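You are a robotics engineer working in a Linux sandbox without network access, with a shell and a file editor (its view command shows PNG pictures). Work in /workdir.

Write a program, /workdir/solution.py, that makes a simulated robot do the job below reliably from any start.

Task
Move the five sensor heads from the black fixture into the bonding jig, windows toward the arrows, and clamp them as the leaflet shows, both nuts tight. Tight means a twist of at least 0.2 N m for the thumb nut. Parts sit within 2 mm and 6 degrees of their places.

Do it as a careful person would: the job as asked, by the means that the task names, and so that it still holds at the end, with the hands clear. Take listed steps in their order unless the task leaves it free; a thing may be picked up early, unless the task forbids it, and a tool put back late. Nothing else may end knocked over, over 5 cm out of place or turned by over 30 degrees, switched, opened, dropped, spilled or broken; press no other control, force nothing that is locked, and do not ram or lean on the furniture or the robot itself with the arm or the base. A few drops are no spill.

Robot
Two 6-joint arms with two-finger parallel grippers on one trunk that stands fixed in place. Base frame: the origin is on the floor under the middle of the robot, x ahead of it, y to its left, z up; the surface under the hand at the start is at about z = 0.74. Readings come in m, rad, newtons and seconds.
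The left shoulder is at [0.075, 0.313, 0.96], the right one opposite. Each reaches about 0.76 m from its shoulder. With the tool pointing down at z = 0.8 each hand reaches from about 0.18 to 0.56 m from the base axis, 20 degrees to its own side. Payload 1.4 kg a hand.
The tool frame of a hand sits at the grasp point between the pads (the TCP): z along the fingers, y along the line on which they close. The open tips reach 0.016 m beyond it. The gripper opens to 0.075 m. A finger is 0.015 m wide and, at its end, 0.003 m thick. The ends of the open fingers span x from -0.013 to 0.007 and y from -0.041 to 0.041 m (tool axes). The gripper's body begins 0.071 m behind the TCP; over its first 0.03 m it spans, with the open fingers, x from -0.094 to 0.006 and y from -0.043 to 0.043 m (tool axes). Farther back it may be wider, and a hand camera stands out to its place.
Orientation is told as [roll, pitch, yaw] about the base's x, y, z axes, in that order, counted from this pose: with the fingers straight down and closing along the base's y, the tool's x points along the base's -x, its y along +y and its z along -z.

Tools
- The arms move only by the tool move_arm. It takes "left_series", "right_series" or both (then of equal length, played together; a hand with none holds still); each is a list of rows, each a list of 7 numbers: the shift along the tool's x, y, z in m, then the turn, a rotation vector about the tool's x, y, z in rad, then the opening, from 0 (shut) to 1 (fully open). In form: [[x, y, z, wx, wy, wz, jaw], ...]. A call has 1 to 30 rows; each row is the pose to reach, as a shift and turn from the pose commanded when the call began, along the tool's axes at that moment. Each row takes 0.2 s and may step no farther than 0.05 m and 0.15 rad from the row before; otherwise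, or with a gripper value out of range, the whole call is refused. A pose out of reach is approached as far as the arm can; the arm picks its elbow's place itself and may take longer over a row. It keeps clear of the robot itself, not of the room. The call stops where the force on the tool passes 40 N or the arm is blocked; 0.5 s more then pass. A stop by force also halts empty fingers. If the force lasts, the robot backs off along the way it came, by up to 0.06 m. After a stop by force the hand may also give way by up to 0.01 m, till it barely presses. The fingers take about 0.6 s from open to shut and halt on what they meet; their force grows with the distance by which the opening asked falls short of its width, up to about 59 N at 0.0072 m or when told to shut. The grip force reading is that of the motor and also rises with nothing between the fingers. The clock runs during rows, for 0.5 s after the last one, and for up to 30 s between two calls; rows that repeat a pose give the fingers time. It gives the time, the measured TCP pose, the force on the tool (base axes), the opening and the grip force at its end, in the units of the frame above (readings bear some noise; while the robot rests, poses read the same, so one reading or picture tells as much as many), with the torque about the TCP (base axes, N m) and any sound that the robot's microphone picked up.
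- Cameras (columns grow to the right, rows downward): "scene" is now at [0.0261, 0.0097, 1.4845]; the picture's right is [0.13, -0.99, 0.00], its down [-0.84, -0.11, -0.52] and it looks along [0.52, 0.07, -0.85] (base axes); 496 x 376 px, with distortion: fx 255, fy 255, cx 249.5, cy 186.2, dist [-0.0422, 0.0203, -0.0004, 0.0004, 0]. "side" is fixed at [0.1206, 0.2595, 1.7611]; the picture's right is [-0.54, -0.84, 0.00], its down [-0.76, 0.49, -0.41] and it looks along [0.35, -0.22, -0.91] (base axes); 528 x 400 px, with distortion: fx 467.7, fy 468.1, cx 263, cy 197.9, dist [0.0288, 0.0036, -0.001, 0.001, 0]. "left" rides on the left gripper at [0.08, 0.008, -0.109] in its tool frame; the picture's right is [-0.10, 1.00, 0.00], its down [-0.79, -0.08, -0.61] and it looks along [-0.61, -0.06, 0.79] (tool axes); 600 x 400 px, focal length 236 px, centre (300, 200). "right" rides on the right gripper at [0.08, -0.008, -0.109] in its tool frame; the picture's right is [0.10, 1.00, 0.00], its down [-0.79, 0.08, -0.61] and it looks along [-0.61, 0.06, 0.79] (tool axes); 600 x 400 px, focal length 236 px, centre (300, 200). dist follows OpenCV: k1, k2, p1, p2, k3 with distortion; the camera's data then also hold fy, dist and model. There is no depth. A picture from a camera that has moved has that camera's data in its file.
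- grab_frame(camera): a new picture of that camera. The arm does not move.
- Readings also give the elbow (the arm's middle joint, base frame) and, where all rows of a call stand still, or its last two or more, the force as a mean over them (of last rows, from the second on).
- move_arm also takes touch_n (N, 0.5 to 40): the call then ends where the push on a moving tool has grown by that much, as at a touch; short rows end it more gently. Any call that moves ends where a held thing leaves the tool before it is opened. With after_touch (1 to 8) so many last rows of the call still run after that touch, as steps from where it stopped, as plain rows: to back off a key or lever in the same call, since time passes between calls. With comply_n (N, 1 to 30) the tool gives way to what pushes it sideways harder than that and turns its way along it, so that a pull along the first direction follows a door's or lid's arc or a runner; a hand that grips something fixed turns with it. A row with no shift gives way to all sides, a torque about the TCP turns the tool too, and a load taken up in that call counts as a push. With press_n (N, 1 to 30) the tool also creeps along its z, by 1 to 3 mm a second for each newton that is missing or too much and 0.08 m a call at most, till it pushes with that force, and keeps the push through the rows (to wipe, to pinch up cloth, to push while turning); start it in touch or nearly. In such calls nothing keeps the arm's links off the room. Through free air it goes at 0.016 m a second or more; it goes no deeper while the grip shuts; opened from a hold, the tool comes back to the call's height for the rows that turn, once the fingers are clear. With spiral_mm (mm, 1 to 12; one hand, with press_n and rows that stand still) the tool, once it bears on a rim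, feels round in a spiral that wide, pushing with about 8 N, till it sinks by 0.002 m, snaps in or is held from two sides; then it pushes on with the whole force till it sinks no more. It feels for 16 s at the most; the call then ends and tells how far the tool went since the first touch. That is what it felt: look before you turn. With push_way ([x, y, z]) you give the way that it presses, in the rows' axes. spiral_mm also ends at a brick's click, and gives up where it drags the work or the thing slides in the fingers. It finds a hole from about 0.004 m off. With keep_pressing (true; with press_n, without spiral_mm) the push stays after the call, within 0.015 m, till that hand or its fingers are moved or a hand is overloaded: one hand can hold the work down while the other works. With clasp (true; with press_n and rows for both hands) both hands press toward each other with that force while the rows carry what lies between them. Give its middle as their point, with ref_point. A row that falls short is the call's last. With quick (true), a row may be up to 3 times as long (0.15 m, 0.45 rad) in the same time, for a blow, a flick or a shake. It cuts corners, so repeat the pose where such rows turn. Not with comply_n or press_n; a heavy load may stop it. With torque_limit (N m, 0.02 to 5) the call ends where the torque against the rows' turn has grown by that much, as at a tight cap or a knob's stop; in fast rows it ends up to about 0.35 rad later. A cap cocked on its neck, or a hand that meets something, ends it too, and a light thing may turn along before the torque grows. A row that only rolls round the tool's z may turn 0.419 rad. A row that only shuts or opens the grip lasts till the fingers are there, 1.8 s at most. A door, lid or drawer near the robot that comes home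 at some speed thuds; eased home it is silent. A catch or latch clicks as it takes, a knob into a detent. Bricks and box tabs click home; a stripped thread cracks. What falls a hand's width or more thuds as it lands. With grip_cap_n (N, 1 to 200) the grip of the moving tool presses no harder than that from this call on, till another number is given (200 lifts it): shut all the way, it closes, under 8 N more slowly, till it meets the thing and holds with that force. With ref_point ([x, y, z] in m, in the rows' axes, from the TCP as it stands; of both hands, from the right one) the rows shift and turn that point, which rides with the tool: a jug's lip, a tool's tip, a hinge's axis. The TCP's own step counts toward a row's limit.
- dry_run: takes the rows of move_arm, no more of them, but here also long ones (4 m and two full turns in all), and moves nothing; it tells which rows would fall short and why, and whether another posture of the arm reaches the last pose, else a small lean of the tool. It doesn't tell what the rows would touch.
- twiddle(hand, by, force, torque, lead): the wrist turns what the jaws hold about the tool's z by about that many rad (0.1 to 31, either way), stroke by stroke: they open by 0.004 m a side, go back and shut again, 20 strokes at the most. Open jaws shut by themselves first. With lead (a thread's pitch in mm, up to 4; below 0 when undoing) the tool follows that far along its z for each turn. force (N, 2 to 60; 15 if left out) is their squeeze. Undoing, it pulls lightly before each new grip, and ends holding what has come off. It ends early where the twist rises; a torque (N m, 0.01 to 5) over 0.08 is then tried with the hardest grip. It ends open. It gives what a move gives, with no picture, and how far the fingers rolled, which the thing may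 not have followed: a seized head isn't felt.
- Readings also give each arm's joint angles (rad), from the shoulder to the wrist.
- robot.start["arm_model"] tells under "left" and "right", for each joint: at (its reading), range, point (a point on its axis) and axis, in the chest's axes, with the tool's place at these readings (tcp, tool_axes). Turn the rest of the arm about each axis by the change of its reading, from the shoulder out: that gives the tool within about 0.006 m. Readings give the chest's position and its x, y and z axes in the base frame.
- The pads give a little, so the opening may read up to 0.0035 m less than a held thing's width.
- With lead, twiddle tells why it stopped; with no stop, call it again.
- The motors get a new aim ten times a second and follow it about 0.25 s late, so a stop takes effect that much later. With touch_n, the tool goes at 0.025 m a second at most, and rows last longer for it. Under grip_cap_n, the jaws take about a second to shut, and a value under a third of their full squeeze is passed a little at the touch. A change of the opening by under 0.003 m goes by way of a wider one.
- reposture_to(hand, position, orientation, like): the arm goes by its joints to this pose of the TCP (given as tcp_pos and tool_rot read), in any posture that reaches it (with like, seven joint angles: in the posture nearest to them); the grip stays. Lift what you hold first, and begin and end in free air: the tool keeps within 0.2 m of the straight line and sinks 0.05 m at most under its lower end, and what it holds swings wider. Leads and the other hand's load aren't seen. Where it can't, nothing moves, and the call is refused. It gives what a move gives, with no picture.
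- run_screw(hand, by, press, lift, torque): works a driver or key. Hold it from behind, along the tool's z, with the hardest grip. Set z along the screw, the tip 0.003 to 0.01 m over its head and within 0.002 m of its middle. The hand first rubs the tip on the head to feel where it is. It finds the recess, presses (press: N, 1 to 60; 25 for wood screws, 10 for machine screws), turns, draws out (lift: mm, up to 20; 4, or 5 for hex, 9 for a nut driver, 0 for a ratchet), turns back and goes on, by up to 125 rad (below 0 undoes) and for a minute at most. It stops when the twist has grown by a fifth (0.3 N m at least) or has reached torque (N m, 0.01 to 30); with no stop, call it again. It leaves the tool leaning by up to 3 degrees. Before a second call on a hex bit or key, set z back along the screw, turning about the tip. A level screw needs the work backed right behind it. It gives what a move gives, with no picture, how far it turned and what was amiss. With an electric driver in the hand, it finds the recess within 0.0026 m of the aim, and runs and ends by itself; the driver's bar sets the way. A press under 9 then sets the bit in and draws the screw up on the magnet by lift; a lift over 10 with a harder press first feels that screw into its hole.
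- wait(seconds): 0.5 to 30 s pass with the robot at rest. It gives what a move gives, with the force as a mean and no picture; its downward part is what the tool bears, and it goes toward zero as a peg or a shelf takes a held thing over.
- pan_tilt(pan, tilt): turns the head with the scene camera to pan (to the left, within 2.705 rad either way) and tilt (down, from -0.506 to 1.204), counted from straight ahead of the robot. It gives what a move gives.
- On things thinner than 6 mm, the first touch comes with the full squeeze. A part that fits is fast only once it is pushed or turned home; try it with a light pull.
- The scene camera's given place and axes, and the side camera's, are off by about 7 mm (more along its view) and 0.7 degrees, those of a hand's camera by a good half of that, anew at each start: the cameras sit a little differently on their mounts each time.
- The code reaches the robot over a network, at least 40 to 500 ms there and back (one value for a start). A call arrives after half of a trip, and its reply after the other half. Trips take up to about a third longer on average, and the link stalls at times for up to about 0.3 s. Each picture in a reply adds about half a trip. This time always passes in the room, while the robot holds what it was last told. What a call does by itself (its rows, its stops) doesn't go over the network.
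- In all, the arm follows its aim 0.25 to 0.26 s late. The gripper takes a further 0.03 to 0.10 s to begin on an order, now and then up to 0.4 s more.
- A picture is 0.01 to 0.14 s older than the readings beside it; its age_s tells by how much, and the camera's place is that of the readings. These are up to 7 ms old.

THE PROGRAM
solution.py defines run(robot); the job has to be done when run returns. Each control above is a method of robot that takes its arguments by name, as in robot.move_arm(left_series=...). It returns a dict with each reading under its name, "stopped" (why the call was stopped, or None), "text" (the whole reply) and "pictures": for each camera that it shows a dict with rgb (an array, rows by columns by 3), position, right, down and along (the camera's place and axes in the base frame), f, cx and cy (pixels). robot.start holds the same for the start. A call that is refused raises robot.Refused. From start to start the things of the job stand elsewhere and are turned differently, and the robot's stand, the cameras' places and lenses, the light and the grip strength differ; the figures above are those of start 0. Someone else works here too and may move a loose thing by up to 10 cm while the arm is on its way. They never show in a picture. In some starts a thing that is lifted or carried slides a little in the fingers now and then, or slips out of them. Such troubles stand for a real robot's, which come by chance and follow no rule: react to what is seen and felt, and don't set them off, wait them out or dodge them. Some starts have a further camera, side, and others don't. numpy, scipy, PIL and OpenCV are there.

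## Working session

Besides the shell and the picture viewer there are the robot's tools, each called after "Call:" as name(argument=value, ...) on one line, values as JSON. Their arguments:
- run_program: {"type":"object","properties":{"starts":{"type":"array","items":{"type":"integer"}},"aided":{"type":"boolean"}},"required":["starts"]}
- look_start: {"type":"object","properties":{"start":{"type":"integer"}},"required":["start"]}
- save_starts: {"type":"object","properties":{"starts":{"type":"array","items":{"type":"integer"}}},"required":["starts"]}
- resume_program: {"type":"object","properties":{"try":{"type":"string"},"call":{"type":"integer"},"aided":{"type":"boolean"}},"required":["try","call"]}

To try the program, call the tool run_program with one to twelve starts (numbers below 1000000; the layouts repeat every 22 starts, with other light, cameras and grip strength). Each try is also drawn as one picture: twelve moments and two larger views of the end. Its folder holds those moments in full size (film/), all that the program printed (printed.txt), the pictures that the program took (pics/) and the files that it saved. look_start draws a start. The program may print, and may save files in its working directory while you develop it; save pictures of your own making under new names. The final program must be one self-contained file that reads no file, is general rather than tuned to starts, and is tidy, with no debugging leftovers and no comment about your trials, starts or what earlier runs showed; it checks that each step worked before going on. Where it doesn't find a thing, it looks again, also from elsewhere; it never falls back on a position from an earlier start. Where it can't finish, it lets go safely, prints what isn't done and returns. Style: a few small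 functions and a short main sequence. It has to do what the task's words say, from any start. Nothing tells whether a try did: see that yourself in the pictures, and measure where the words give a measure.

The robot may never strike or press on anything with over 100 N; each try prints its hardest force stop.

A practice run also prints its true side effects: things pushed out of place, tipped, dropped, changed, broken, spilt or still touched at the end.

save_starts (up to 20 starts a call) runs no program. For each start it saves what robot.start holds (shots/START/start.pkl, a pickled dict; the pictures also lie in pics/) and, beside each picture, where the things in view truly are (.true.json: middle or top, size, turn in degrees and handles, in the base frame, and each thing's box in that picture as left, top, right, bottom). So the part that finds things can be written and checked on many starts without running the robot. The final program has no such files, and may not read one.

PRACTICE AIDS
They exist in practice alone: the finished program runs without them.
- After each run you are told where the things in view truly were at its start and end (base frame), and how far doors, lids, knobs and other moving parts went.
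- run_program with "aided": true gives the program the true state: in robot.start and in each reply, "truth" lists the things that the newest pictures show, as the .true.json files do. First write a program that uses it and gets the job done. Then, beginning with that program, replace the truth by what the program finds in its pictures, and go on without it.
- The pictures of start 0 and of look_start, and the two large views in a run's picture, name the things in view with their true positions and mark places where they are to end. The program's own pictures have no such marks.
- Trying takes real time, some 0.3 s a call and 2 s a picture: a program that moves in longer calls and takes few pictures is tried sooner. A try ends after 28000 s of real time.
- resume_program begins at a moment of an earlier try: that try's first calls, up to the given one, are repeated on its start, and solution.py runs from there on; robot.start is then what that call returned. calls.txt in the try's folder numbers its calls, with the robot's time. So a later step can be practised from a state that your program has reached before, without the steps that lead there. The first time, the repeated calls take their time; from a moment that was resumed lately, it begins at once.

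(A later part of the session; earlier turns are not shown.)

```bash
cd /workdir && cat src/c_arm.py src/f_plan.py
```

```text
# ---------------------------------------------------------------- the arms

LINKS = [(0, 0, 0), (.02, 0, 0), (0, 0, .264), (-.06, 0, .245), (0, 0, .074), (0, 0, 0)]
AXES = np.array([EZ, EY, EY, EY, EX, EZ])
REACH = np.array([.044, 0, .16635])
LOWEST, HIGHEST = np.array([-2, -1.5, .58, -1.52, -1.5, -2.04]), np.array([2, 2, 3, 1.52, 1.5, 2.04])
SHOULDER = np.eye(6)[1]
BIAS = np.array([0, -6, -5, 0, -2, 0]) * 1e-3
FRICTION = np.array([8, 0, 16, 17, 14, 16]) * 1e-3
STICTION = np.array([15, 44, 25, 24, 22, 23]) * 1e-3
FINE = np.array([1.5, 1.5, 1.5, .9, .9, 2]) * 1e-3
PLAY = np.array([2.6, .5, .7, .3, 1.6, 1.3]) * 1e-3
ERRORS = np.r_[[.01, .01, .01, .06, .05, .03], [.03] * 6, spread(1, .7), spread(np.array([15, 15, 3]), np.array([.3, .3, 1.5]))]


def forward(q):
    """The tool's pose at joint angles q, and how it moves (in its own axes) with each joint."""
    T, joints = np.eye(4), []
    for link, axis, angle in zip(LINKS, AXES, q):
        T = T @ pose(link, axis * angle)
        joints.append(np.r_[T[:3, 3], T[:3, :3] @ axis])
    T = T @ pose(REACH)
    places, axes = np.hsplit(np.array(joints), 2)
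    return T, np.hstack([np.cross(axes, T[:3, 3] - places) @ T[:3, :3], axes @ T[:3, :3]]).T


def backward(T):
    """The joint angles of a tool pose, elbow up; out of reach, the arm is stretched toward it."""
    x, y, z = T[:3, 3] - T[:3, :3] @ REACH
    yaw = np.arctan2(y, x)
    M = flat(0, 0, 0, -yaw) @ T
    pitch = np.arctan2(M[0, 2], M[2, 2]) % (2 * np.pi)
    out, up = np.hypot(x, y) - .02 - .074 * np.sin(pitch), z - .074 * np.cos(pitch)
    upper, fore, crook = .264, np.hypot(.06, .245), np.arctan2(.06, .245)
    bend = np.arccos(np.clip((out ** 2 + up ** 2 - upper ** 2 - fore ** 2) / (2 * upper * fore), -1, 1))
    bend = max(bend, LOWEST[2] + .04 - crook)
    shoulder = np.arctan2(out, up) - np.arctan2(fore * np.sin(bend), upper + fore * np.cos(bend))
    elbow = bend + crook
    return np.array([yaw, shoulder, elbow, pitch - shoulder - elbow, -np.arcsin(M[1, 2]), np.arctan2(M[1, 0], M[1, 1])])


def friction(q):
    """How far each joint trails its command; the shoulder does so the more, the farther the arm reaches."""
    return FRICTION + SHOULDER * .064 * np.hypot(*forward(q)[0][:2, 3])


def levers(q):
    """How far the weight of the hand hangs out from each joint."""
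    T, J = forward(q)
    return -(T[:3, :3] @ (carried(pose((-.03, 0, -.1))) @ J)[:3])[2]


OPEN = .075
TIP = np.array([7, 0, 15.5]) * MM
FINGER = np.array([(x, y, z) for z, back, thick in ((16, -4, 3), (0, -20, 7), (-22, -45, 15), (-60, -94, 26))
                   for x in (back, 7) for y in (0, thick)]) * MM
PALM = np.array(list(itertools.product((-94, 7), (-50, 50), (-62, -130)))) * MM
CAMERA = block(24, 24, -24, 0) * MM


def tap(step):
    """How far beyond its friction a joint is tapped to move it by step."""
    return step + np.sqrt(step * .006)


def camera_pose(data):
    axes = Rotation.from_matrix(np.array([data["right"], data["down"], data["along"]]).T)
    return pose(data["position"], axes.as_rotvec())


def fingers(gap):
    return [(FINGER + (0, gap / 2, 0)) * (1, side, 1) for side in (-1, 1)]


class Arm:
    """An arm with its hand camera. It learns from pictures of the jig where its tool truly is."""

    def __init__(self, robot, side):
        self.robot, self.side, self.sign = robot, side, 1 if side == "left" else -1
        self.base = pose((.06, .3 * self.sign, .96))
        self.root, self.errors, self.fix, self.views = self.base, np.zeros(len(ERRORS)), np.eye(4), []
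        self.held, self.grip, self.fixed, self.rest = None, None, False, None
        self.jaw, self.command, self.astray, self.stiction = OPEN, None, True, np.outer((1, 1), STICTION)
        self.read(robot.start)
        self.mount = inv(self.base @ forward(self.q)[0]) @ camera_pose(robot.start["pictures"][side])

    def read(self, reply):
        """Takes over a reply's readings; the tool's pose adds digits to the joint angles."""
        a = np.array(reply[self.side + "_joint angles"])
        q = np.array([-self.sign * a[0], a[1], a[3], a[4], -self.sign * (a[5] - np.pi / 2), -self.sign * a[6]])
        turn = Rotation.from_euler("xyz", reply[self.side + "_tool_rot"]).as_rotvec()
        T, J = forward(q)
        miss = twist(inv(self.base @ T) @ pose(reply[self.side + "_tcp_pos"], turn) @ downward(0))
        w = np.array([5, 5, 5, 1, 1, 1.])
        self.q = q + np.linalg.lstsq(np.vstack([J * w[:, None], np.eye(6)]), np.r_[w * miss, np.zeros(6)])[0]
        push = 0 if self.command is None else self.command - self.q - BIAS
        self.link = self.q - PLAY * np.clip(push / friction(self.q), -1, 1)
        self.gap, self.torque = reply[self.side + "_finger_gap"], reply[self.side + "_wrist_torque"][2]
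        self.stopped = reply["stopped"] or ("out of reach" in reply["text"] and "out of reach")

    # where the tool is

    def model(self, link):
        """The tool's true pose, and how it changes with the joints and with the arm's errors."""
        offset, sag, hand, stand = self.errors.reshape(4, 6)
        lever, X = levers(link), pose(hand[:3], hand[3:])
        T, J = forward(link + offset + sag * lever)
        J = carried(X) @ J
        return self.root @ pose(stand[:3], stand[3:]) @ T @ X, J, np.hstack([J, J * lever, np.eye(6), carried(T @ X)])

    def learn(self, tool):
        """Fits the arm's errors to one more pose at which the tool was seen."""
        if all(np.abs(self.link - link).max() > .05 for link, _ in self.views):
            self.views.append((self.link, tool))
            w = 1 / spread(.7, .2)
            for _ in range(2):
                A, b = [np.diag(1 / ERRORS)], [-self.errors / ERRORS]
                for link, seen in self.views:
                    T, _, change = self.model(link)
                    A.append(change * w[:, None])
                    b.append(twist(inv(T) @ seen) * w)
                self.errors += np.linalg.lstsq(np.vstack(A), np.concatenate(b))[0]

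    @property
    def tool(self):
        return self.fix @ self.model(self.link)[0]

    def joints(self, T):
        """The joint angles that put the tool at T."""
        offset, sag, hand, stand = self.errors.reshape(4, 6)
        q = backward(inv(self.fix @ self.root @ pose(stand[:3], stand[3:])) @ T @ inv(pose(hand[:3], hand[3:])))
        return q - offset - sag * levers(q)

    def room(self, T):
        """How far each joint is from its limits with the tool at T."""
        offset, _, hand, stand = self.errors.reshape(4, 6)
        q = backward(inv(self.root @ pose(stand[:3], stand[3:])) @ T @ pose(-hand[:3], -hand[3:])) - offset * (1, 1, 0, 1, 1, 1)
        return np.minimum(q - LOWEST, HIGHEST - q)

    def grab(self):
        return self.robot.grab_frame(camera=self.side)["pictures"][self.side]

    def picture(self, data, bodies=()):
        hand = [solid(apply(self.tool, points)) for points in (*fingers(self.gap), PALM)]
        return Picture(data, self.tool @ self.mount, [*hand, *map(solid, bodies)])

    # moving

    def send(self, commands, jaw=None, after=0, hold=2):
        """Commands the joints through a series of angles, and the jaws to a new gap after some of them."""
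        series = [np.r_[self.command, self.jaw]]
        for k, q in enumerate(np.clip(commands, LOWEST, HIGHEST)):
            before, gap = series[-1][:6], self.jaw if jaw is None or k < after else jaw
            step = twist(inv(forward(before)[0]) @ forward(q)[0])
            rows = max(norm(step[:3]) / .046, norm(step[3:]) / .14, np.abs(q - before).max() / .15)
            series += [np.r_[row, gap] for row in np.linspace(before, q, 2 + int(rows))[1:]]
        series = series[1:] + series[-1:] * hold
        for part in np.array_split(series, 1 + len(series) // 22):
            origin = inv(forward(self.command)[0])
            rows = [[*twist(origin @ forward(row[:6])[0]).tolist(), min(1.0, float(row[6]) / OPEN)] for row in part]
            reply = self.robot.move_arm(**{self.side + "_series": rows})
            self.command, self.jaw = part[-1, :6], part[-1, 6]
            self.read(reply)
            if self.stopped:
                self.command, self.rest, self.astray = self.q, self.q.copy(), True
                raise Trouble(f"the {self.side} arm stopped: {self.stopped}")

    def follow(self, path, **options):
        """Takes the joints through a series of angles, leading each by its friction."""
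        way = np.clip(np.diff([self.q, *path], axis=0) / .002, -1, 1)
        self.send(path + BIAS + way * [friction(q) for q in path], **options)
        self.rest = self.link + BIAS

    def line(self, start, end, step):
        """Joint angles that take the tool from start to end, round the shoulder and turning about the upright."""
        ends = []
        for T in start, end:
            x, y, z = T[:3, 3] - self.root[:3, 3]
            yaw, roll, pitch = Rotation.from_matrix(T[:3, :3] @ downward(0)[:3, :3]).as_euler("ZXY")
            bearing = np.arctan2(y, x)
            ends.append(np.array([np.hypot(x, y), z, bearing, wrapped(yaw - bearing), roll, -pitch]))
        n = 1 + int((np.abs(ends[1] - ends[0]) * (1, 1, .5, .3, .3, .3)).max() / step)
        return [self.joints(pose(self.root[:3, 3] + (r * np.cos(bearing), r * np.sin(bearing), z)) @
                            downward(bearing + yaw, lean, roll))
                for r, z, bearing, yaw, roll, lean in np.linspace(*ends, n + 1)[1:]]

    def slide(self, T, step):
        self.follow(self.line(self.tool, T, step))

    def travel(self, T, height=.09, jaw=None):
        """Goes to T by way of a height that clears all on the table; only there do the jaws change."""
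        stops = [self.tool, *(pose((0, 0, max(0, height - X[2, 3]))) @ X for X in (self.tool, T)), T]
        up, over, down = (self.line(a, b, step) for a, b, step in zip(stops, stops[1:], (.02, .035, .012)))
        self.follow(up + over + down, jaw=jaw, after=len(up) + 1, hold=3)

    def repost(self, T):
        """Goes to a pose of the readings by the joints, which also settles what is commanded."""
        q = backward(inv(self.base) @ T)
        like = [-self.sign * q[0], q[1], 0, q[2], q[3], np.pi / 2 - self.sign * q[4], -self.sign * q[5]]
        turn = Rotation.from_matrix((T @ inv(downward(0)))[:3, :3]).as_euler("xyz")
        reply = self.robot.reposture_to(hand=self.side, position=T[:3, 3].tolist(), orientation=turn.tolist(),
                                        like=list(map(float, like)))
        self.command, self.astray = q, False
        self.read(reply)

    def park(self):
        """Goes out of the scene camera's view."""
        parking = pose((.19, .55 * self.sign, .96)) @ downward(self.sign * 1.0)
        if self.command is not None and norm(self.base @ forward(self.q)[0] - parking) > .2:
            self.travel(self.root @ inv(self.base) @ parking)
        if self.astray:
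            self.repost(parking)

    def swing(self, link, height):
        """The joint angles at which the shoulder alone has brought the tool to some height."""
        for _ in range(3):
            T, J, _ = self.model(link)
            link = link + SHOULDER * (height - (self.fix @ T)[2, 3]) / (T[2, :3] @ J[:3, 1])
        return link

    def sink(self, depth, command=None):
        """Lowers or lifts the tool slowly by the shoulder alone, which keeps it true to its arc.
        It starts from rest, or goes on from a command that already leads the shoulder."""
        step = self.swing(self.link, self.tool[2, 3] - depth)[1] - self.link[1]
        if command is None:
            command = self.rest + np.sign(step) * friction(self.q) * SHOULDER
        self.send(np.linspace(command, command + step * SHOULDER, 2 + int(abs(step) / .007))[1:])
        self.rest[1] = self.link[1] + BIAS[1]

    def sink_to(self, height):
        """Lowers the tool nearly to some height, and in short steps the rest of the way."""
        self.sink(self.tool[2, 3] - height - MM)
        for _ in range(5):
            if self.tool[2, 3] - height > 1.2 * MM:
                self.sink(min(self.tool[2, 3] - height, 2.5 * MM), self.command)

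    def lift(self, height):
        """Lifts the tool by about some height, or more."""
        goal = self.tool[2, 3] + height
        self.sink(-height)
        for _ in range(2):
            if goal - self.tool[2, 3] > 2.5 * MM:
                self.sink(self.tool[2, 3] - goal, self.command)

    def bear(self, depth):
        """Lowers the tool by depth, and on by enough to be sure that it bears on what lies there."""
        self.sink(depth + 9 * friction(self.q)[1] ** 2)

    def set_gap(self, gap):
        """Eases off any push, then opens or shuts the jaws."""
        self.send([self.rest] * 4, jaw=gap, after=3, hold=4)

    def correction(self, goal, tolerance, about):
        """The joint steps after which the shoulder alone takes the tool to goal, by the wrist alone where that
        will do, and by how many tolerances it would miss now. These are for a frame that rides on the tool."""
        T, J, _ = self.model(self.swing(self.link, goal[2, 3]))
        W = carried(about) / tolerance[:, None]
        miss, J = W @ twist(inv(self.fix @ T) @ goal), W @ J
        for moved in (0, 1, 0, 1, 1, 1), (1, 1, 0, 1, 1, 1):
            step = np.linalg.solve((J * moved).T @ (J * moved) + np.eye(6) / .3 ** 2, (J * moved).T @ miss)
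            if norm(miss - J @ step) < .75:
                break
        return step * (1 - SHOULDER), norm(miss)

    def nudge(self, step, taps=2):
        """Moves some joints by a small step, in short taps that just break their friction."""
        goal = self.link + step
        for least in (FINE, *[2 * FINE] * (taps - 1)):
            before = self.link
            way = np.sign(goal - before) * (np.abs(goal - before) > least) * (np.abs(step) > FINE)
            if not way.any():
                break
            miss, side = (goal - before) * way, ((way > 0).astype(int), np.arange(6))
            start = np.where(way, before + BIAS, self.rest)
            self.send(start + way * np.array([self.stiction[side] + tap(miss), miss]), hold=0)
            self.rest = np.where(way, self.link + BIAS, self.rest)
            self.stiction[side] += np.clip(tap(miss) - tap((way * (self.link - before)).clip(0)), -.006, .006) / 2
# ---------------------------------------------------------------- choosing grips

PINCH = np.array([3, 0, 13]) * MM


def dots(corners, step):
    """Points along all lines between some corners."""
    return np.vstack([np.linspace(a, b, 2 + int(norm(b - a) / step)) for a, b in itertools.combinations(corners, 2)])


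FINGER_DOTS = np.vstack([dots(FINGER[k:k + 8], step * MM) for k, step in ((0, 4), (4, 7), (8, 14))])
PALM_DOTS, CAMERA_DOTS = dots(PALM, .03), dots(CAMERA, .015)


class Grip:
    """A way to hold a part: the tool's pose in the part's frame as it shuts, and once the part has settled
    between the fingers; the width held, how awkward that is, and whether it is fine enough to seat the part."""

    def __init__(self, kind, yaw, lean, roll, along, higher):
        across = abs(np.sin(yaw)) > .5
        self.kind, self.yaw, self.lean, self.roll, self.along = kind, yaw, lean, roll, along
        self.width, self.height = kind.size[0 if across else 1], kind.grip_height + higher
        self.cost = ((lean / DEG - 18) ** 2 / 200 + (roll / DEG) ** 2 / 60 + across +
                     6 * abs(along) / kind.size[0] + (max(0, abs(along) - .05) / .012) ** 2 + higher / MM)
        self.carry = .09 + abs(along)
        self.fine = lean <= 35 * DEG and not higher and (
            -.06 < along < -.03 if kind is BAR else abs(roll) < 10 * DEG and along >= 0)
        self.take, self.keep = downward(yaw, lean, roll), downward(yaw, lean)
        for T in self.take, self.keep:
            T[:3, 3] = along * flat(0, 0, 0, yaw)[:3, 0] - apply(T, PINCH)
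            T[2, 3] += self.height - apply(T, np.vstack(fingers(self.width)))[:, 2].min()

    def opening(self, arm, T):
        """An opening with which the fingers pass the part as the shoulder's arc brings them down to T."""
        ray = T[:3, 3] - arm.root[:3, 3]
        slant = abs(ray[2] * (ray[:2] @ T[:2, 1]) / (ray[:2] @ ray[:2]))
        return self.width + 9 * MM + 2 * slant * (self.kind.size[2] - self.height)


def grips(kind):
    yaws = {HEAD: (0, 90, 180, 270), PAD: (0, 90)}.get(kind, (0,))
    alongs = {BAR: range(-72, 73, 18), PAD: (0, -5, -9), NUT: (2,)}.get(kind, (0,))
    ways = itertools.product(yaws, range(5, 56, 5), range(-32, 33, 8), alongs, (0, 3) if kind in (PAD, NUT) else (0,))
    return sorted((Grip(kind, yaw * DEG, lean * DEG, roll * DEG, along * MM, higher * MM)
                   for yaw, lean, roll, along, higher in ways), key=lambda grip: grip.cost)


GRIPS = {kind: grips(kind) for kind in (HEAD, PAD, BAR, NUT)}


def clearance(arm, grip, T, tool, solids):
    """How near a hand comes to the table or to some bodies as it holds a part at T; none if they hide the part."""
    points = [(FINGER_DOTS + (0, grip.opening(arm, T @ tool) / 2, 0)) * (1, side, 1) for side in (-1, 1)]
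    points = apply(T @ tool, np.vstack([*points, PALM_DOTS, apply(arm.mount, CAMERA_DOTS)]))
    eye, middle = (T @ tool @ arm.mount)[:3, 3], apply(T, [.7 * grip.kind.size * EZ])
    if any(hidden(planes, eye, middle, 0)[0] for planes in solids):
        return 0
    return min(points[:, 2].min() - TABLE, *(outside(planes, points).min() for planes in solids))


def easiest(arm, grip, poses, tool, solids, limit):
    """Of some poses of a part, that in which a hand holds it most easily, with the cost, if that is under limit.
    A stretched arm counts against a pose, for its elbow is unsteady."""
    best, reachable = (limit, None), []
    for T in poses:
        room, (x, y) = arm.room(T @ tool), T[:2, 3] - arm.root[:2, 3]
        turned = wrapped(heading(T) + grip.yaw - np.arctan2(y, x))
        cost = 2 * max(0, 1 - room.min() / .3) ** 2 + 24 * max(0, .52 - room[2]) ** 2 + turned ** 2 / 8
        reachable += [(cost, T)] * int(room.min() > .07)
    for cost, T in sorted(reachable, key=lambda item: item[0]):
        if cost < best[0]:
            clear = clearance(arm, grip, T, tool, solids)
            cost += 2 * max(0, 1 - clear / (2 * MM)) if clear > .5 * MM else np.inf
            best = min(best, (cost, T), key=lambda item: item[0])
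    return best


class Move:
    """The cheapest way to take a part from where it lies to one of some poses in one go."""

    def __init__(self, arms, kind, source, targets, solids, fine=False, limit=30.0):
        self.cost, self.arm = limit, None
        sources, targets = kind.alike(source), [T for target in targets for T in kind.alike(target)]
        for grip, arm in itertools.product(GRIPS[kind], arms):
            if grip.cost < self.cost and (grip.fine or not fine):
                take, source = easiest(arm, grip, sources, grip.take, solids, self.cost - grip.cost)
                if source is not None:
                    keep, target = easiest(arm, grip, targets, grip.keep, solids, self.cost - grip.cost - take)
                    if target is not None:
                        self.cost, self.arm, self.grip = grip.cost + take + keep, arm, grip
                        self.source, self.target = source, target


def free_spots(bench, thing):
    """Poses on the table before the jig in which a part lies well clear of all else, the handiest first."""
    solids, outline = bench.solids(thing), dots(thing.kind.corners, .01)
    yaws = {HEAD: range(0, 360, 45), PAD: range(0, 180, 45), BAR: (70, 90, 110), NUT: (0,)}[thing.kind]
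    middle = np.mean([arm.root[:2, 3] for arm in bench.arms], 0) + (.32, 0)
    places = sorted(itertools.product(np.arange(-.1, -.23, -.03), np.arange(-.24, .25, .04)), key=lambda xy: norm(xy - middle))
    for x, y in places:
        poses = [flat(x, y, TABLE, yaw * DEG) for yaw in yaws]
        yield from (T for T in poses if min(outside(planes, apply(T, outline)).min() for planes in solids) > .022)


def plan(bench, thing, seat):
    """A part's next move: to its seat, or to a free spot from which that is much easier."""
    kind, solids = thing.kind, bench.solids(thing)
    best = Move(bench.arms, kind, thing.pose, [seat], solids, True)
    total = best.cost - 1.5
    for spot in itertools.islice(free_spots(bench, thing), 16):
        if total < 1.5:
            break
        then = Move(bench.arms, kind, spot, [seat], solids, True, total)
        first = Move(bench.arms, kind, thing.pose, [spot], solids, limit=2 * (total - then.cost))
        if then.arm and first.arm:
            best, total = first, then.cost + first.cost / 2
    if not best.arm:
        raise Trouble(f"no hand can take the {kind.name} where it lies")
    return best
```

```bash
cd /workdir && cat src/a_geom.py src/b_vision.py
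```

```text
"""Loads five sensor heads into the bonding jig and clamps them: heads, pads, bar, thumb nuts.

All places are told in the jig's frame: the origin is the middle of its plate's top, the arrows
point along -x, z is up. Poses are 4 x 4 matrices; units are m, rad, N and s.
"""
import itertools

import cv2
import numpy as np
from numpy.linalg import inv, norm
from scipy.spatial import ConvexHull
from scipy.spatial.transform import Rotation

MM, DEG = 1e-3, np.pi / 180
EX, EY, EZ = np.eye(3)
TABLE = -12 * MM


class Trouble(Exception):
    """A step did not work."""


# ---------------------------------------------------------------- geometry

def pose(shift=(0, 0, 0), turn=(0, 0, 0)):
    T = np.eye(4)
    T[:3, :3], T[:3, 3] = cv2.Rodrigues(np.array(turn, float))[0], shift
    return T


def twist(T):
    """The shift and rotation vector of a pose."""
    return np.r_[T[:3, 3], Rotation.from_matrix(T[:3, :3]).as_rotvec()]


def apply(T, points):
    return np.asarray(points) @ T[:3, :3].T + T[:3, 3]


def carried(T):
    """Turns a small motion of a frame into that of a frame that rides on it at T."""
    R = T[:3, :3].T
    return np.block([[R, R @ np.cross(np.eye(3), T[:3, 3]).T], [0 * R, R]])


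def flat(x, y, z, yaw=0.0):
    return pose((x, y, z), yaw * EZ)


def heading(T):
    return np.arctan2(T[1, 0], T[0, 0])


def tilt(T):
    return np.arctan2(np.hypot(T[0, 2], T[1, 2]), T[2, 2])


def wrapped(angle, period=2 * np.pi):
    return (angle + period / 2) % period - period / 2


def downward(yaw, lean=0.0, roll=0.0):
    """A tool that points down, leant away from its camera and rolled sideways."""
    return pose(turn=yaw * EZ) @ pose(turn=roll * EX) @ pose(turn=(np.pi - lean) * EY)


def spread(shift, turn):
    """Six tolerances from mm and degrees, each given for all axes or for x, y, z."""
    return np.r_[np.ones(3) * shift * MM, np.ones(3) * turn * DEG]

def block(length, width, low, high):
    """The corners of an upright box about the z axis."""
    return np.array(list(itertools.product((-length / 2, length / 2), (-width / 2, width / 2), (low, high))))


def solid(points):
    """The bounding planes of the convex body around some points."""
    return np.unique(ConvexHull(points).equations.round(7), axis=0)


def outside(planes, points):
    return (points @ planes[:, :3].T + planes[:, 3]).max(-1)


def hidden(planes, eye, points, margin):
    """Which points a body, grown by margin, hides from the eye."""
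    a = planes[:, :3] @ eye + planes[:, 3] - margin
    b = points @ planes[:, :3].T + planes[:, 3] - margin
    t = a / np.where(a == b, 1e-12, a - b)
    return np.where(a >= b, t, 0).max(1).clip(0) < np.where(a < b, t, 1).min(1).clip(None, 1)


# ---------------------------------------------------------------- what the things look like

BLUER, GREENER, BRIGHTER, ANY = np.array([-1., 0, 1]), np.array([-.5, 1, -.5]), np.ones(3) / 3, np.zeros(3)
EDGE, OUTLINE, CREASE = (0, 1, 1), (0, 1, 0), (0, 0, 1)


def line(a, b, faces, tint, shown, step):
    """Samples along an edge (in mm): place, direction, the normals of its two faces, the change of
    colour on its way out, and whether it shows when none, one or both of the faces do."""
    a, b = np.array(a, float), np.array(b, float)
    n = max(1, int(norm(b - a) / step))
    return [np.r_[(a + (b - a) * (k + .5) / n) * MM, (b - a) / norm(b - a), *faces, tint, shown] for k in range(n)]


def prism(corners, top, bottom=None, tint=ANY, shown=EDGE, step=2.0):
    """The edges of an upright prism on a counter-clockwise polygon; without bottom, of its top alone."""
    ring = np.array(corners, float)
    sides = np.roll(ring, -1, 0) - ring
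    normals = np.c_[sides[:, 1], -sides[:, 0], 0 * ring[:, 0]] / norm(sides, axis=1)[:, None]
    rows = []
    for a, b, n, before in zip(ring, ring + sides, normals, np.roll(normals, 1, 0)):
        rows += line([*a, top], [*b, top], (EZ, n), tint, shown, step)
        if bottom is not None:
            rows += line([*a, bottom], [*b, bottom], (-EZ, n), tint, shown, step)
            rows += line([*a, bottom], [*a, top], (before, n), tint, OUTLINE, step)
    return rows


def oblong(length, width, x=0.0, y=0.0):
    return [(x + i * length / 2, y + j * width / 2) for i, j in ((-1, -1), (1, -1), (1, 1), (-1, 1))]


def circle(radius, x=0.0, y=0.0, n=24):
    a = np.arange(n) * 2 * np.pi / n
    return np.c_[x + radius * np.cos(a), y + radius * np.sin(a)]


POCKETS = np.arange(-2, 3) * 36.0
STUDS = np.array([-108.0, 108.0])


def jig_edges():
    rows = prism(oblong(95, 269), -.6, tint=BLUER, shown=OUTLINE, step=6)
    rows += prism(oblong(35.7, 183.6), 3.5, step=6) + prism(oblong(8, 110, -40.85), 0, step=7)
    for y in POCKETS:
        rows += prism([(-31.7, y), (-21.4, y - 5.7), (-21.4, y + 5.7)], 0, tint=-BLUER, step=3)
        for rim in oblong(27.2, 19.3, 0, y), oblong(23.2, 15.2, 0, y)[::-1]:
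            rows += prism(rim, 5.85, tint=-BRIGHTER, shown=CREASE, step=6)
    for y in STUDS:
        rows += prism(circle(5.9, 0, y), 21.6, shown=CREASE) + prism(circle(2.07, 0, y, 8), 43, shown=OUTLINE)
        rows += [row for row in prism(circle(2.97, 0, y), 40, 26) if row[5] > .9]
    for x, y in oblong(75.9, 250):
        rows += prism(circle(1.85, x, y, 8), 4, tint=BRIGHTER)
    return np.array(rows)


def shaped(corners, top, bottom, tint, step=1.5):
    """The edges of a prism whose outline shows a change of tint and whose creases show any change."""
    return prism(corners, top, bottom, tint, OUTLINE, step) + prism(corners, top, None, ANY, CREASE, step)


class Kind:
    """A sort of thing: its size in mm, its edges, the turns that leave it alike, how high it is gripped."""

    def __init__(self, name, size, edges, turns, entry, grip_height=3, squeeze=4.5, likeness=.55):
        self.name, self.size, self.edges, self.likeness = name, np.array(size) * MM, np.array(edges), likeness
        self.turns, self.grip_height = np.arange(turns) * 2 * np.pi / turns, grip_height * MM
        self.headings = np.arange(-4, 5, 2) * DEG if size[0] > 100 else np.arange(0, 360 / turns, 15) * DEG
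        self.entry, self.squeeze, self.corners = entry * MM, squeeze * MM, block(*self.size[:2], 0, self.size[2])

    def alike(self, T):
        return [T @ pose(turn=turn * EZ) for turn in self.turns]


JIG_EDGES = jig_edges()
JIG_BLOCKS = [block(96, 270, -12, 0) * MM, block(36, 184, 0, 4) * MM,
              *((block(w, w, 0, top) + (0, y, 0)) * MM for y in STUDS for w, top in ((12, 22), (6, 43)))]
FIXTURE_EDGES = np.array(prism(oblong(70, 200), 22, -12, BRIGHTER, OUTLINE, 4))
FIXTURE_BLOCKS = [block(70, 200, -12, 22) * MM, block(40, 230, -12, 0) * MM]
WINDOW = prism(oblong(8.5, 7.9, -3.97), 10.4, tint=BRIGHTER, step=1)
LABEL = prism(oblong(6.2, 5.4, 5.7, -2.6), 10, tint=BRIGHTER, step=1.3)
HEAD_TOP = np.array(prism(oblong(21.1, 13.05), 10, step=1.5) + WINDOW + LABEL)
HEAD = Kind("sensor head", (21, 13, 10), prism(oblong(21.1, 13.05), 10, shown=OUTLINE, step=1.5) + WINDOW + LABEL, 1, 2, 4.2)
PAD = Kind("pressure pad", (26, 18, 11), shaped(oblong(25.94, 17.98), 10.8, .2, BLUER), 2, 4)
BAR = Kind("clamp bar", (240, 18, 11), shaped(oblong(240.1, 18), 10.73, .45, -GREENER, 3) +
           [row for x in STUDS for row in prism(circle(3.45, x, 0, 16), 10.73, tint=BRIGHTER)], 2, 22.2, 3, 9)
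BAR_MARKS = np.array([row for row in prism(oblong(240.1, 18), 10.73, .45, step=1.5) if abs(row[4]) > .9] +
                     [row for x in STUDS for row in prism(circle(3.45, x, 0), 10.73)])
NUT = Kind("thumb nut", (24.6, 24.6, 14), shaped(circle(12.32, n=40), 13.8, 4.2, BLUER) +
           prism(circle(3.2, n=12), 13.8, tint=BRIGHTER), 24, 5, 4, 6, .38)


# ---------------------------------------------------------------- pictures

class Picture:
    """A camera's picture, with the camera's pose and the bodies that stand in its view."""

    def __init__(self, data, camera, screens=()):
        self.rgb = data["rgb"].astype(np.float32)
        self.camera, self.screens = camera, list(screens)
        self.focal = np.array([data["f"], data.get("fy", data["f"])])
        self.centre = np.array([data["cx"], data["cy"]])
        self.lens = data.get("dist", np.zeros(5))

    def project(self, points):
        """The pixels of points, and which of them lie in the picture."""
        c = apply(inv(self.camera), points)
        x, y = np.moveaxis(c[..., :2] / np.maximum(c[..., 2:], 1e-3), -1, 0).clip(-2, 2)
        k1, k2, p1, p2, k3 = self.lens
        r = x * x + y * y
        g = 1 + r * (k1 + r * (k2 + r * k3))
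        px = np.stack([x * g + 2 * p1 * x * y + p2 * (r + 2 * x * x),
                       y * g + 2 * p2 * x * y + p1 * (r + 2 * y * y)], -1) * self.focal + self.centre
        return px, (px > 3).all(-1) & (px < np.array(self.rgb.shape[1::-1]) - 4).all(-1)

    def displaced(self, point, shift, leeway):
        """The likeliest motion of a point that shifts its pixel; leeway holds the ways it may go, as columns."""
        goal, way = self.project(point)[0] + shift, np.zeros(3)
        for _ in range(2):
            px = self.project(point + leeway @ way)[0]
            J = (self.project(point + leeway @ way + leeway.T / 10)[0] - px).T * 10
            way = np.linalg.lstsq(J, goal - px + J @ way)[0]
        return leeway @ way

    def colours(self, px):
        px = px.astype(np.float32)
        return cv2.remap(self.rgb, px[..., 0], px[..., 1], cv2.INTER_CUBIC).clip(0, 255)

    def showing(self, edges, T, margin):
        """The edge samples of a thing at T that the camera can see."""
        eye, points = self.camera[:3, 3], apply(T, edges[:, :3])
        back = apply(inv(T), eye) - edges[:, :3]
        faces = ((back * edges[:, 6:9]).sum(1) > 0).astype(int) + ((back * edges[:, 9:12]).sum(1) > 0)
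        keep = (edges[np.arange(len(edges)), 15 + faces] > 0) & self.project(points)[1]
        for planes in self.screens:
            keep &= ~hidden(planes, eye, points, margin)
        return edges[keep]

    def normals(self, edges, T):
        """The pixels of edge samples, and the way out across the edge at each."""
        px, ahead, out = (self.project(apply(T, edges[:, :3] + 1e-4 * d))[0]
                          for d in (0, edges[:, 3:6], edges[:, 9:12]))
        normal = (ahead - px)[:, ::-1] * (1, -1) / (norm(ahead - px, axis=1)[:, None] + 1e-12)
        return px, normal * np.where((normal * (out - px)).sum(1) < 0, -1, 1)[:, None]

    def find_edges(self, edges, T, reach):
        """For each sample: its normal in the picture, the nearest fitting edge along it, and if there is one."""
        px, normal = self.normals(edges, T)
        along, s = normal[:, ::-1] * (1, -1), np.arange(-reach - 1, reach + 1.1, .5)
        grid = px[:, None] + s[:, None] * normal[:, None]
        profile = np.mean([self.colours(grid + k * along[:, None]) for k in (-1, 0, 1)], 0)
        rise = norm(profile[:, 2:] - profile[:, :-2], axis=2)
        shade = np.log(profile + 12)
        tinted = ((shade[:, 2:] - shade[:, :-2]) * edges[:, None, 12:15]).sum(2) > .025
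        tinted |= ~edges[:, 12:15].any(1)[:, None]
        a, b, c = rise[:, :-2], rise[:, 1:-1], rise[:, 2:]
        score = np.sqrt(b) * ((b >= a) & (b > c) & (b > 6) & tinted[:, 1:-1]) * np.exp(-(s[2:-2] / reach) ** 2)
        offset = s[2:-2] + .25 * (a - c) / np.minimum(a - 2 * b + c, -1e-6)
        found = px + offset[np.arange(len(px)), score.argmax(1)][:, None] * normal
        bold = edges[:, 12:15].any(1) & (edges[:, 16] > 0)
        return normal, found, (score.max(1) > 0) & (bold | (reach < 4.5))

    def misses(self, edges, T, normal, found, good):
        """For each sample: by how many pixels it misses its edge, if it has one, and how that changes with T."""
        miss = ((self.project(apply(T, edges[:, :3]))[0] - found) * normal).sum(1)
        M = inv(self.camera) @ T
        c = apply(M, edges[:, :3])
        g = np.c_[normal, -(normal * c[:, :2]).sum(1) / c[:, 2]] @ M[:3, :3] * self.focal[0] / c[:, 2:]
        return np.c_[miss, good, g, np.cross(edges[:, :3], g)]

    def fit(self, edges, guess, doubt, reaches=(6, 3, 2, 1.5), about=np.eye(4), start=None, others=()):
        """The pose at which a thing's edges match this picture and some others, and which samples do. The guess
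        is good to within doubt, which is told for a frame that rides on the thing at about."""
        T, trust = guess if start is None else start, carried(about).T @ np.diag(doubt ** -2) @ carried(about)
        for reach in reaches:
            views = [(picture, picture.showing(edges, T, MM)) for picture in (self, *others)]
            if min(len(seen) for _, seen in views) < 10:
                return guess, np.zeros(1, bool)
            views = [(picture, seen, picture.find_edges(seen, T, reach)) for picture, seen in views]
            for _ in range(4):
                rows = np.vstack([picture.misses(seen, T, *found) for picture, seen, found in views])
                miss, good, J, scale = rows[:, 0], rows[:, 1] > 0, rows[:, 2:], reach / 3
                w = good / (scale * (1 + (miss / scale) ** 2)) ** 2
                step = np.linalg.solve(J.T @ (J * w[:, None]) + trust, J.T @ (w * miss) + trust @ twist(inv(guess) @ T))
                T = T @ pose(-step[:3], -step[3:])
        return T, good & (np.abs(miss) < .7)

    def search(self, edges, guesses, span, leeway):
        """Slides each guess over the picture, up to span m, to where its edges meet the strongest ones."""
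        shade = cv2.GaussianBlur(np.sqrt(self.rgb), (0, 0), .7)
        dx, dy = (cv2.Sobel(shade, cv2.CV_32F, *order) / 8 for order in ((1, 0), (0, 1)))
        r = 1 + int(span * self.focal[0] / norm(guesses[0][:3, 3] - self.camera[:3, 3]))
        maps, found = {}, []
        for T in guesses:
            seen = self.showing(edges, T, 0)
            if len(seen) < 10:
                continue
            px, normal = self.normals(seen, T)
            score = np.zeros((2 * r + 1, 2 * r + 1), np.float32)
            for (u, v), k, tint in zip(px.round().astype(int), np.arctan2(*normal.T[::-1]) * 8 / np.pi, seen[:, 12:15]):
                key = (round(k) % 16, *tint)
                if key not in maps:
                    a = key[0] * np.pi / 8
                    across, along = dx * np.cos(a) + dy * np.sin(a), dy * np.cos(a) - dx * np.sin(a)
                    rise = norm(across, axis=2) * (across @ tint >= 0) - norm(along, axis=2)
                    maps[key] = np.pad(cv2.dilate(rise.clip(0, .5).astype(np.float32), None), r)
                score += maps[key][v:v + 2 * r + 1, u:u + 2 * r + 1]
            score = cv2.GaussianBlur(score, (0, 0), .8)
            shift = np.array(np.unravel_index(score.argmax(), score.shape))[::-1] - r
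            moved = self.displaced(apply(T, seen[:, :3]).mean(0), shift, T[:3, :3] @ leeway)
            found.append((score.max() / len(seen), T, pose(moved) @ T))
        return [item[1:] for item in sorted(found, key=lambda item: -item[0])]

    def contrast(self, edges, T):
        """How much the colour changes across some edges; the near ones count more."""
        seen = self.showing(edges, T, MM)
        if len(seen) < 3:
            return 0
        px, normal = self.normals(seen, T)
        inner, outer = np.sqrt(self.colours(np.stack([px - normal, px + normal])))
        nearness = 1 / norm(apply(T, seen[:, :3]) - self.camera[:3, 3], axis=1)
        return np.average(norm(outer - inner, axis=1).clip(0, 1), weights=nearness)

    def find(self, kind, guesses, span, doubt, about=np.eye(4)):
        """The pose of a part that lies within span of one of some guesses, and the share of its edges that fit."""
        starts = self.search(kind.edges, guesses, span, about[:3, :3] * doubt[:3])[:8]
        if kind is BAR and starts:
            guess, T = starts[0]
            T = self.fit(kind.edges, guess, doubt, (3, 2, 1.5), about, T)[0]
            T = T @ pose((inv(T) @ guess)[0, 3] * EX)
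            x = max(np.arange(-2 * span, 2 * span, .4 * MM),
                    key=lambda x: self.contrast(BAR_MARKS, T @ pose(x * EX)) - .03 * (x / span) ** 2)
            starts = [(guess @ pose(x * EX), T @ pose(x * EX))]
        fits = [self.fit(kind.edges, guess, doubt, (3, 2, 1.5, 1.5), about, T) for guess, T in starts]
        if kind is HEAD:
            fits = sorted(fits, key=lambda fit: self.fit(HEAD_TOP, fit[0], doubt / 100, (1.5,))[1].mean())[-1:]
        return max(((T, matched.mean()) for T, matched in fits), key=lambda fit: fit[1], default=(guesses[0], 0))
```

```bash
cd /workdir && cat src/d_cal.py src/e_survey.py; cat harness.py mk.py lg.py tmp/v.py; ls runs | tail -15
```

```text
# ---------------------------------------------------------------- calibration

def viewpoint(arm, target, turn=0.0, lean=.2, distance=.2, above=.12):
    """A tool pose from which the camera sees target beside the fingers, turned from straight out.
    The hand stays higher than the studs and nuts."""
    x, y = np.asarray(target[:2]) - arm.root[:2, 3]
    for turn, lean, distance in np.linspace((turn, lean, distance), (turn / 3, .8, distance + .08), 12):
        T = downward(np.arctan2(y, x) + turn, lean)
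        sight = (T @ arm.mount)[:3, :3] @ (0, -above - .12, 1)
        T[:3, 3] = target - apply(T, arm.mount[:3, 3]) - sight * distance
        T[:3, 3] += sight * max(0, 60 * MM - apply(T, np.vstack([*fingers(OPEN), PALM]))[:, 2].min()) / sight[2]
        if arm.room(T).min() > .12:
            break
    return T


def find_fingertips(arm, shots):
    """Corrects the camera's place on the hand by where the open fingers end in its pictures."""
    grey = np.max([shot["rgb"][140:230, 190:410] for shot in shots], axis=(0, 3)).astype(float)
    tips = []
    for k, half in enumerate(np.hsplit(cv2.resize(grey, None, fx=4, fy=4, interpolation=cv2.INTER_CUBIC), 2)):
        level = .45 * np.percentile(half[:60], 25) + .55 * np.percentile(half[-60:], 10)
        labels = cv2.connectedComponents((half < level).astype(np.uint8))[1]
        v, u = np.nonzero(labels == np.bincount(labels[-1])[1:].argmax() + 1)
        tips.append(((u[v < v.min() + 8].mean() + .5) / 4 + 189.5 + 110 * k, v.min() / 4 + 139.5))
    rays = np.c_[(np.array(tips) - (shots[0]["cx"], shots[0]["cy"])) / shots[0]["f"], (1, 1)] @ arm.mount[:3, :3].T
    depths = np.linalg.lstsq((rays * [[-1], [1]]).T, (arm.gap + 4 * MM) * EY)[0]
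    arm.mount[:3, 3] = TIP - depths @ rays / 2


def calibrate(arm):
    """Looks at the jig from several sides, to learn where the fingers and the camera truly are."""
    tour = []
    for turn, lean, distance in ((-.4, .3, .26), (-.9, .2, .2), (-.4, .6, .2), (0, .15, .19), (.5, .5, .21), (1.1, .3, .2)):
        arm.travel(viewpoint(arm, np.zeros(3), -arm.sign * turn, lean, distance), jaw=OPEN)
        tour.append((arm.link, arm.grab()))
    find_fingertips(arm, [shot for _, shot in tour])
    for arm.link, shot in tour:
        picture, fits = arm.picture(shot), []
        for a, b in itertools.product(range(-2, 3) if len(arm.views) < 2 else (-.5, 0, .5), repeat=2):
            guess = picture.camera @ pose(turn=(a * .05, b * .05, 0)) @ inv(picture.camera)
            fits.append(picture.fit(JIG_EDGES, guess, spread(20, 6), (12, 12, 8, 4, 2, 1.5)))
        jig, matched = max(fits, key=lambda fit: fit[1].sum())
        if matched.mean() > .65:
            arm.learn(inv(jig) @ arm.tool)
    if len(arm.views) < 4:
        raise Trouble(f"the {arm.side} camera does not find the jig")
# ---------------------------------------------------------------- finding things on the table

CELL = 2 * MM


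class Thing:
    """A part, the pose it was last seen in, and how far off that may be."""

    def __init__(self, kind, T, rough=True):
        self.kind, self.pose, self.rough = kind, T, rough

    def body(self):
        length, width, height = self.kind.size
        if self.kind is NUT or (self.rough and self.kind is not BAR):
            radius = (length if self.kind is NUT else np.hypot(length, width)) / 2 + self.rough * 2 * MM
            return apply(self.pose, [(x, y, z) for x, y in circle(radius, n=12) for z in (0, height)])
        return apply(self.pose, block(length + self.rough * 6 * MM, width + self.rough * 6 * MM, 0, height))


class TopView:
    """A picture laid flat on the table, and how much warmer, greener and lighter than the table each place is."""

    def __init__(self, picture):
        self.picture = picture
        x, y = np.meshgrid(np.arange(-.32, .36, CELL), np.arange(-.72, .66, CELL), indexing="ij")
        self.places = np.dstack([x, y, 0 * x])
        px, self.shown = picture.project(self.places)
        for planes in picture.screens:
            self.shown[self.shown] = ~hidden(planes, picture.camera[:3, 3], self.places[self.shown], 6 * MM)
        shade = np.log(picture.colours(px) + 12)
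        middle = shade[self.shown & (np.abs(x) < .2) & (np.abs(y) < .45)]
        shade = shade - np.median(middle[middle @ BLUER >= np.percentile(middle @ BLUER, 40)], 0)
        self.warm, self.green, self.light = (cv2.blur(shade @ tint, (2, 2)) for tint in (-BLUER, GREENER, BRIGHTER))
        self.grey = (self.warm > .15) & (self.warm < .55) & (np.abs(self.green) < .07) & (self.light > -.55)

    def patches(self, mask, height, closing=1, opening=3):
        """The pose, length, width and cells of each patch of a mask, taken to lie at some height."""
        mask = (mask & self.shown).astype(np.uint8)
        for operation, size in (cv2.MORPH_CLOSE, closing), (cv2.MORPH_OPEN, opening):
            mask = cv2.morphologyEx(mask, operation, np.ones((size, size)))
        count, labels = cv2.connectedComponents(mask)
        for cells in (labels == k for k in range(1, count)):
            (x, y), sides, angle = cv2.minAreaRect(self.raised(self.places[cells], height)[:, :2].astype(np.float32))
            yield flat(x, y, height, (angle + 90 * (sides[0] < sides[1])) * DEG), max(sides), min(sides), cells

    def raised(self, places, height):
        eye = self.picture.camera[:3, 3]
        return eye + (places - eye) * (height - eye[2]) / (places[..., 2:] - eye[2])

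    def oblongs(self, mask, height, length, width):
        """The poses of the patches that have about this size, the likeliest first."""
        found = [(abs(np.log(a / length)) + abs(np.log(b / width)), T) for T, a, b, _ in self.patches(mask, height, 5, 5)]
        return [T for miss, T in sorted(found, key=lambda item: item[0]) if miss < .6]


def find_jig(picture):
    """The jig's pose: a grey plate of the right size whose edges fit, with its blue arrows toward -x."""
    view = TopView(picture)
    for T in view.oblongs(view.grey, 0, .27, .096):
        ways = [T @ pose(turn=turn * EZ) for turn in (np.pi / 2, -np.pi / 2)]
        arrows = np.array([[(x, y, 0) for x in (-28, -25, -22)] for y in POCKETS]) * MM
        T = max(ways, key=lambda T: (np.log(picture.colours(picture.project(apply(T, arrows))[0]) + 12) @ BLUER).max(1).sum())
        doubt = spread(np.array([10, 10, 3]), np.array([.3, .3, 3]))
        jig, matched = max((picture.fit(JIG_EDGES, T @ flat(x, 0, 0), doubt, (5, 5, 3, 2, 1.5)) for x in (-.005, 0, .005)),
                           key=lambda fit: fit[1].sum())
        if matched.mean() > .5:
            return jig
    return None


def find_leaflet(view):
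    """The body of the leaflet's stand, from the near edge of its big white face."""
    for _, length, width, cells in view.patches(view.grey & (view.light > -.25) & (view.places[..., 0] > .05), TABLE, 5, 9):
        if .3 < length < .8 and np.abs(view.places[cells][:, 1]).min() < .3:
            outline = view.raised(view.places[cells], TABLE)[:, :2]
            ring = outline[ConvexHull(outline).vertices]
            a, b = max(zip(ring, np.roll(ring, -1, 0)), key=lambda side: side[0][1] - side[1][1])
            T = flat(*(a + b) / 2, TABLE, np.arctan2(b[0] - a[0], a[1] - b[1]))
            across = apply(inv(T), np.c_[outline, 0 * outline[:, 0]])
            ends = across[across[:, 0] < .015, 1]
            return [apply(T, [(x, y, z) for x, z in ((0, 0), (.19, 0), (.09, .27)) for y in (ends.min(), ends.max())])]
    return []


class Scenery:
    """The fixture, the tray and the leaflet: what the hands must clear and what parts may lie on."""

    def __init__(self, view):
        self.leaflet = find_leaflet(view)
        self.blocks, self.trays = list(JIG_BLOCKS), []
        for T in view.oblongs((view.light < -.7) & (view.green < .25), 14 * MM, .21, .085)[:1]:
            guesses = [flat(*T[:2, 3], 0, heading(T) + np.pi / 2) @ flat(x, y, 0) for x in (-.005, .005) for y in (-.01, 0, .01)]
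            doubt = spread(np.array([10, 10, .3]), np.array([.3, .3, 3]))
            T = max((view.picture.fit(FIXTURE_EDGES, T, doubt, (5, 3, 2, 1.5)) for T in guesses), key=lambda fit: fit[1].sum())[0]
            self.fixture = T
            self.blocks += [apply(T, corners) for corners in FIXTURE_BLOCKS]
        self.rims = []
        for T in view.oblongs((view.warm > .25) & (view.green < -.055), TABLE + 6 * MM, .25, .14)[:1]:
            self.tray = T
            self.blocks.append(apply(T, block(250, 140, -6, -2) * MM))
            self.rims += [apply(T, (block(250, 6, -6, 2) + (0, y, 0)) * MM) for y in (-69, 69)]
            self.rims += [apply(T, (block(6, 140, -6, 2) + (x, 0, 0)) * MM) for x in (-124, 124)]
        self.tops = [(corners[:, 2].max(), solid(corners)) for corners in self.blocks]

    def level(self, x, y):
        """The height of what a part at this place lies on."""
        return max([TABLE, *(top for top, planes in self.tops if outside(planes, np.array([x, y, top - MM])) < 0)])

    def rest(self, view, kind, T):
        """The pose of a part that a patch at T shows, on whatever lies under it."""
        for level in sorted({TABLE, *(top for top, _ in self.tops)}, reverse=True):
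            x, y, _ = view.raised(T[:3, 3], level + .6 * kind.size[2])
            if self.level(x, y) >= level:
                return flat(x, y, level, heading(T))

    def parts(self, view):
        """The parts that a top view shows."""
        found = []
        for T, length, width, cells in view.patches(view.warm > .7, 0):
            brass = np.median(view.green[cells] / view.warm[cells] - .15 * (view.warm[cells] - 1)) > .095
            found += [(NUT if brass else PAD, T)] * (.01 < length < .08)
        found += [(BAR, T) for T, length, _, _ in view.patches(view.green > .28, 0, 5) if length > .12]
        colourful = cv2.dilate(((view.warm > .7) | (view.green > .28)).astype(np.uint8), np.ones((9, 9))) > 0
        found += [(HEAD, T) for T, length, width, cells in view.patches(view.grey & ~colourful, 0)
                  if length < .034 and width > .009 and view.light[cells].std() > .06]
        eye = view.picture.camera[:3, 3]
        return [Thing(kind, self.rest(view, kind, T)) for kind, T in found
                if not any(hidden(solid(body), eye, T[None, :3, 3], 3 * MM)[0] for body in self.leaflet)]
# ======== development harness
import pickle, time as _time, traceback
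np.set_printoptions(precision=2, suppress=True, linewidth=200)
LOG=[]
RESUME=globals().get('RESUME')
def note(tag,**k):
    if tag=='mark': return mark(k['bench'])
    if tag=='trouble': print('T',Spy.n,k['why'][:70])
    if tag=='plan':
        m,t=k['move'],k['thing']; g=m.grip
        k=dict(what=t.kind.name,at=t.pose,arm=m.arm.side,grip='y%.0f l%.0f r%.0f a%.0f'%(g.yaw/DEG,g.lean/DEG,g.roll/DEG,g.along*1000),to=m.target,cost=m.cost)
    LOG.append(dict(tag=tag,n=Spy.n,**k))
def tw(T): return twist(T)/spread(1,1)
class _P(pickle.Pickler):
    def persistent_id(s,o):
        if isinstance(o,Kind): return 'kind:'+o.name
        if isinstance(o,Spy): return 'robot:'
        if isinstance(o,type) and globals().get(o.__name__) is o and o.__name__ not in ('Rotation','ConvexHull'): return 'class:'+o.__name__
def mark(*state):
    with open(f'state_{Spy.n}.pkl','wb') as f: _P(f).dump(state)
def restore(robot):
    class U(pickle.Unpickler):
        def persistent_load(s,p):
            a,b=p.split(':')
            return robot if a=='robot' else globals()[b] if a=='class' else {k.name:k for k in (HEAD,PAD,BAR,NUT)}[b]
    Spy.n=RESUME[1]
    return U(open(f'/workdir/runs/{RESUME[0]}/state_{RESUME[1]}.pkl','rb')).load()
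if RESUME:
    def _init(s,robot): s.__dict__.update(restore(robot)[0].__dict__)
    Bench.__init__=_init
    bring_forward=lambda bench: None
class Spy:
    n=0
    def __init__(s,r): s.r=r; s.start=r.start; s.Refused=r.Refused; s.last=r.start; s.truth=r.start.get('truth'); LOG.append(dict(tag='start',n=0,r=r.start))
    def __getattr__(s,name):
        def f(**k):
            r=getattr(s.r,name)(**k); Spy.n+=1
            if 'time' in r: s.last=r
            if r.get('truth'): s.truth=r['truth']
            keep={a:b for a,b in r.items()}
            if r.get('pictures'): keep['pictures']={c:{**p,'rgb':cv2.imencode('.png',p['rgb'])[1]} for c,p in r['pictures'].items()}
            LOG.append(dict(tag='call',n=Spy.n,name=name,args=k,r=keep))
            return r
        return f
_run=run
def run(robot):
    try: _run(Spy(robot))
    except Exception: print(traceback.format_exc()[-700:])
    finally: pickle.dump(LOG,open('log.pkl','wb'))
import sys,glob
body=''.join(open(f).read().rstrip('\n')+'\n\n\n' for f in sorted(glob.glob('/workdir/src/*.py'))).rstrip('\n')+'\n'
for f in sys.argv[1:]:
    if ':' in f: a,b=f.split(':'); body+=f'\nRESUME=({a!r},{b})\n'
    else: body+='\n\n'+open(f).read()
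open('/workdir/solution.py','w').write(body); compile(body,'s','exec'); print(len(body.splitlines()),'lines')
import sys
exec(open('dv.py').read())
L=load(sys.argv[1]); a,b=int(sys.argv[2]),int(sys.argv[3]); tags=sys.argv[4].split(',') if len(sys.argv)>4 else None
def f(v,k=''):
    if isinstance(v,np.ndarray):
        if v.shape==(4,4): return str(tw(v).round(1)) if k not in('tool',) else str((v[:3,3]*1000).round(1))
        return str((v*(1000 if k in('step',) else 1)).round(1))
    if isinstance(v,(float,np.floating)): return '%.2f'%(v*(1000 if k in('high','height','gap') else 1))
    return str(v)
for l in L:
    if a<=l['n']<=b and l['tag'] not in('call','start','survey') and (tags is None or l['tag'] in tags):
        print(l['n'],l['tag'],' '.join(f'{k}={f(v,k)}' for k,v in l.items() if k not in('n','tag','shot','cam','before','kind','side')))
import sys
exec(open('dv.py').read())
L=load(sys.argv[1]); ns=[int(x) for x in sys.argv[2].split(',')]; K={k.name:k for k in(HEAD,PAD,NUT,BAR)}; ims=[]
box=eval(sys.argv[3]) if len(sys.argv)>3 else None; sc=int(sys.argv[4]) if len(sys.argv)>4 else 2
for n in ns:
    ls=[l for l in L if l['n']==n and l['tag'] in('inhand','locate')]; lk=[l for l in L if l['n']==n and l['tag']=='look'][-1]
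    p=Picture(lk['shot'],lk['cam'],[solid(apply(lk['tool'],p)) for p in(*fingers(lk['gap']),PALM)])
    im=overlay(p,[(JIG_EDGES,np.eye(4))]+[(K[l['kind']].edges,l['T']) for l in ls[-1:] if l['T'] is not None],sc,None,gamma=.8)
    if box: im=im[box[1]*sc:box[3]*sc,box[0]*sc:box[2]*sc].copy()
    ims.append(label(im,str(n)))
mont(ims,'tmp/a.png',max(1,1500//ims[0].shape[1]))
033_start40
034_start31
035_start30
036_start44
036_start46
036_start49
036_start50
036_start51
036_start52
036_start54
036_start57
036_start60
036_start61
036_start62
036_start64
```

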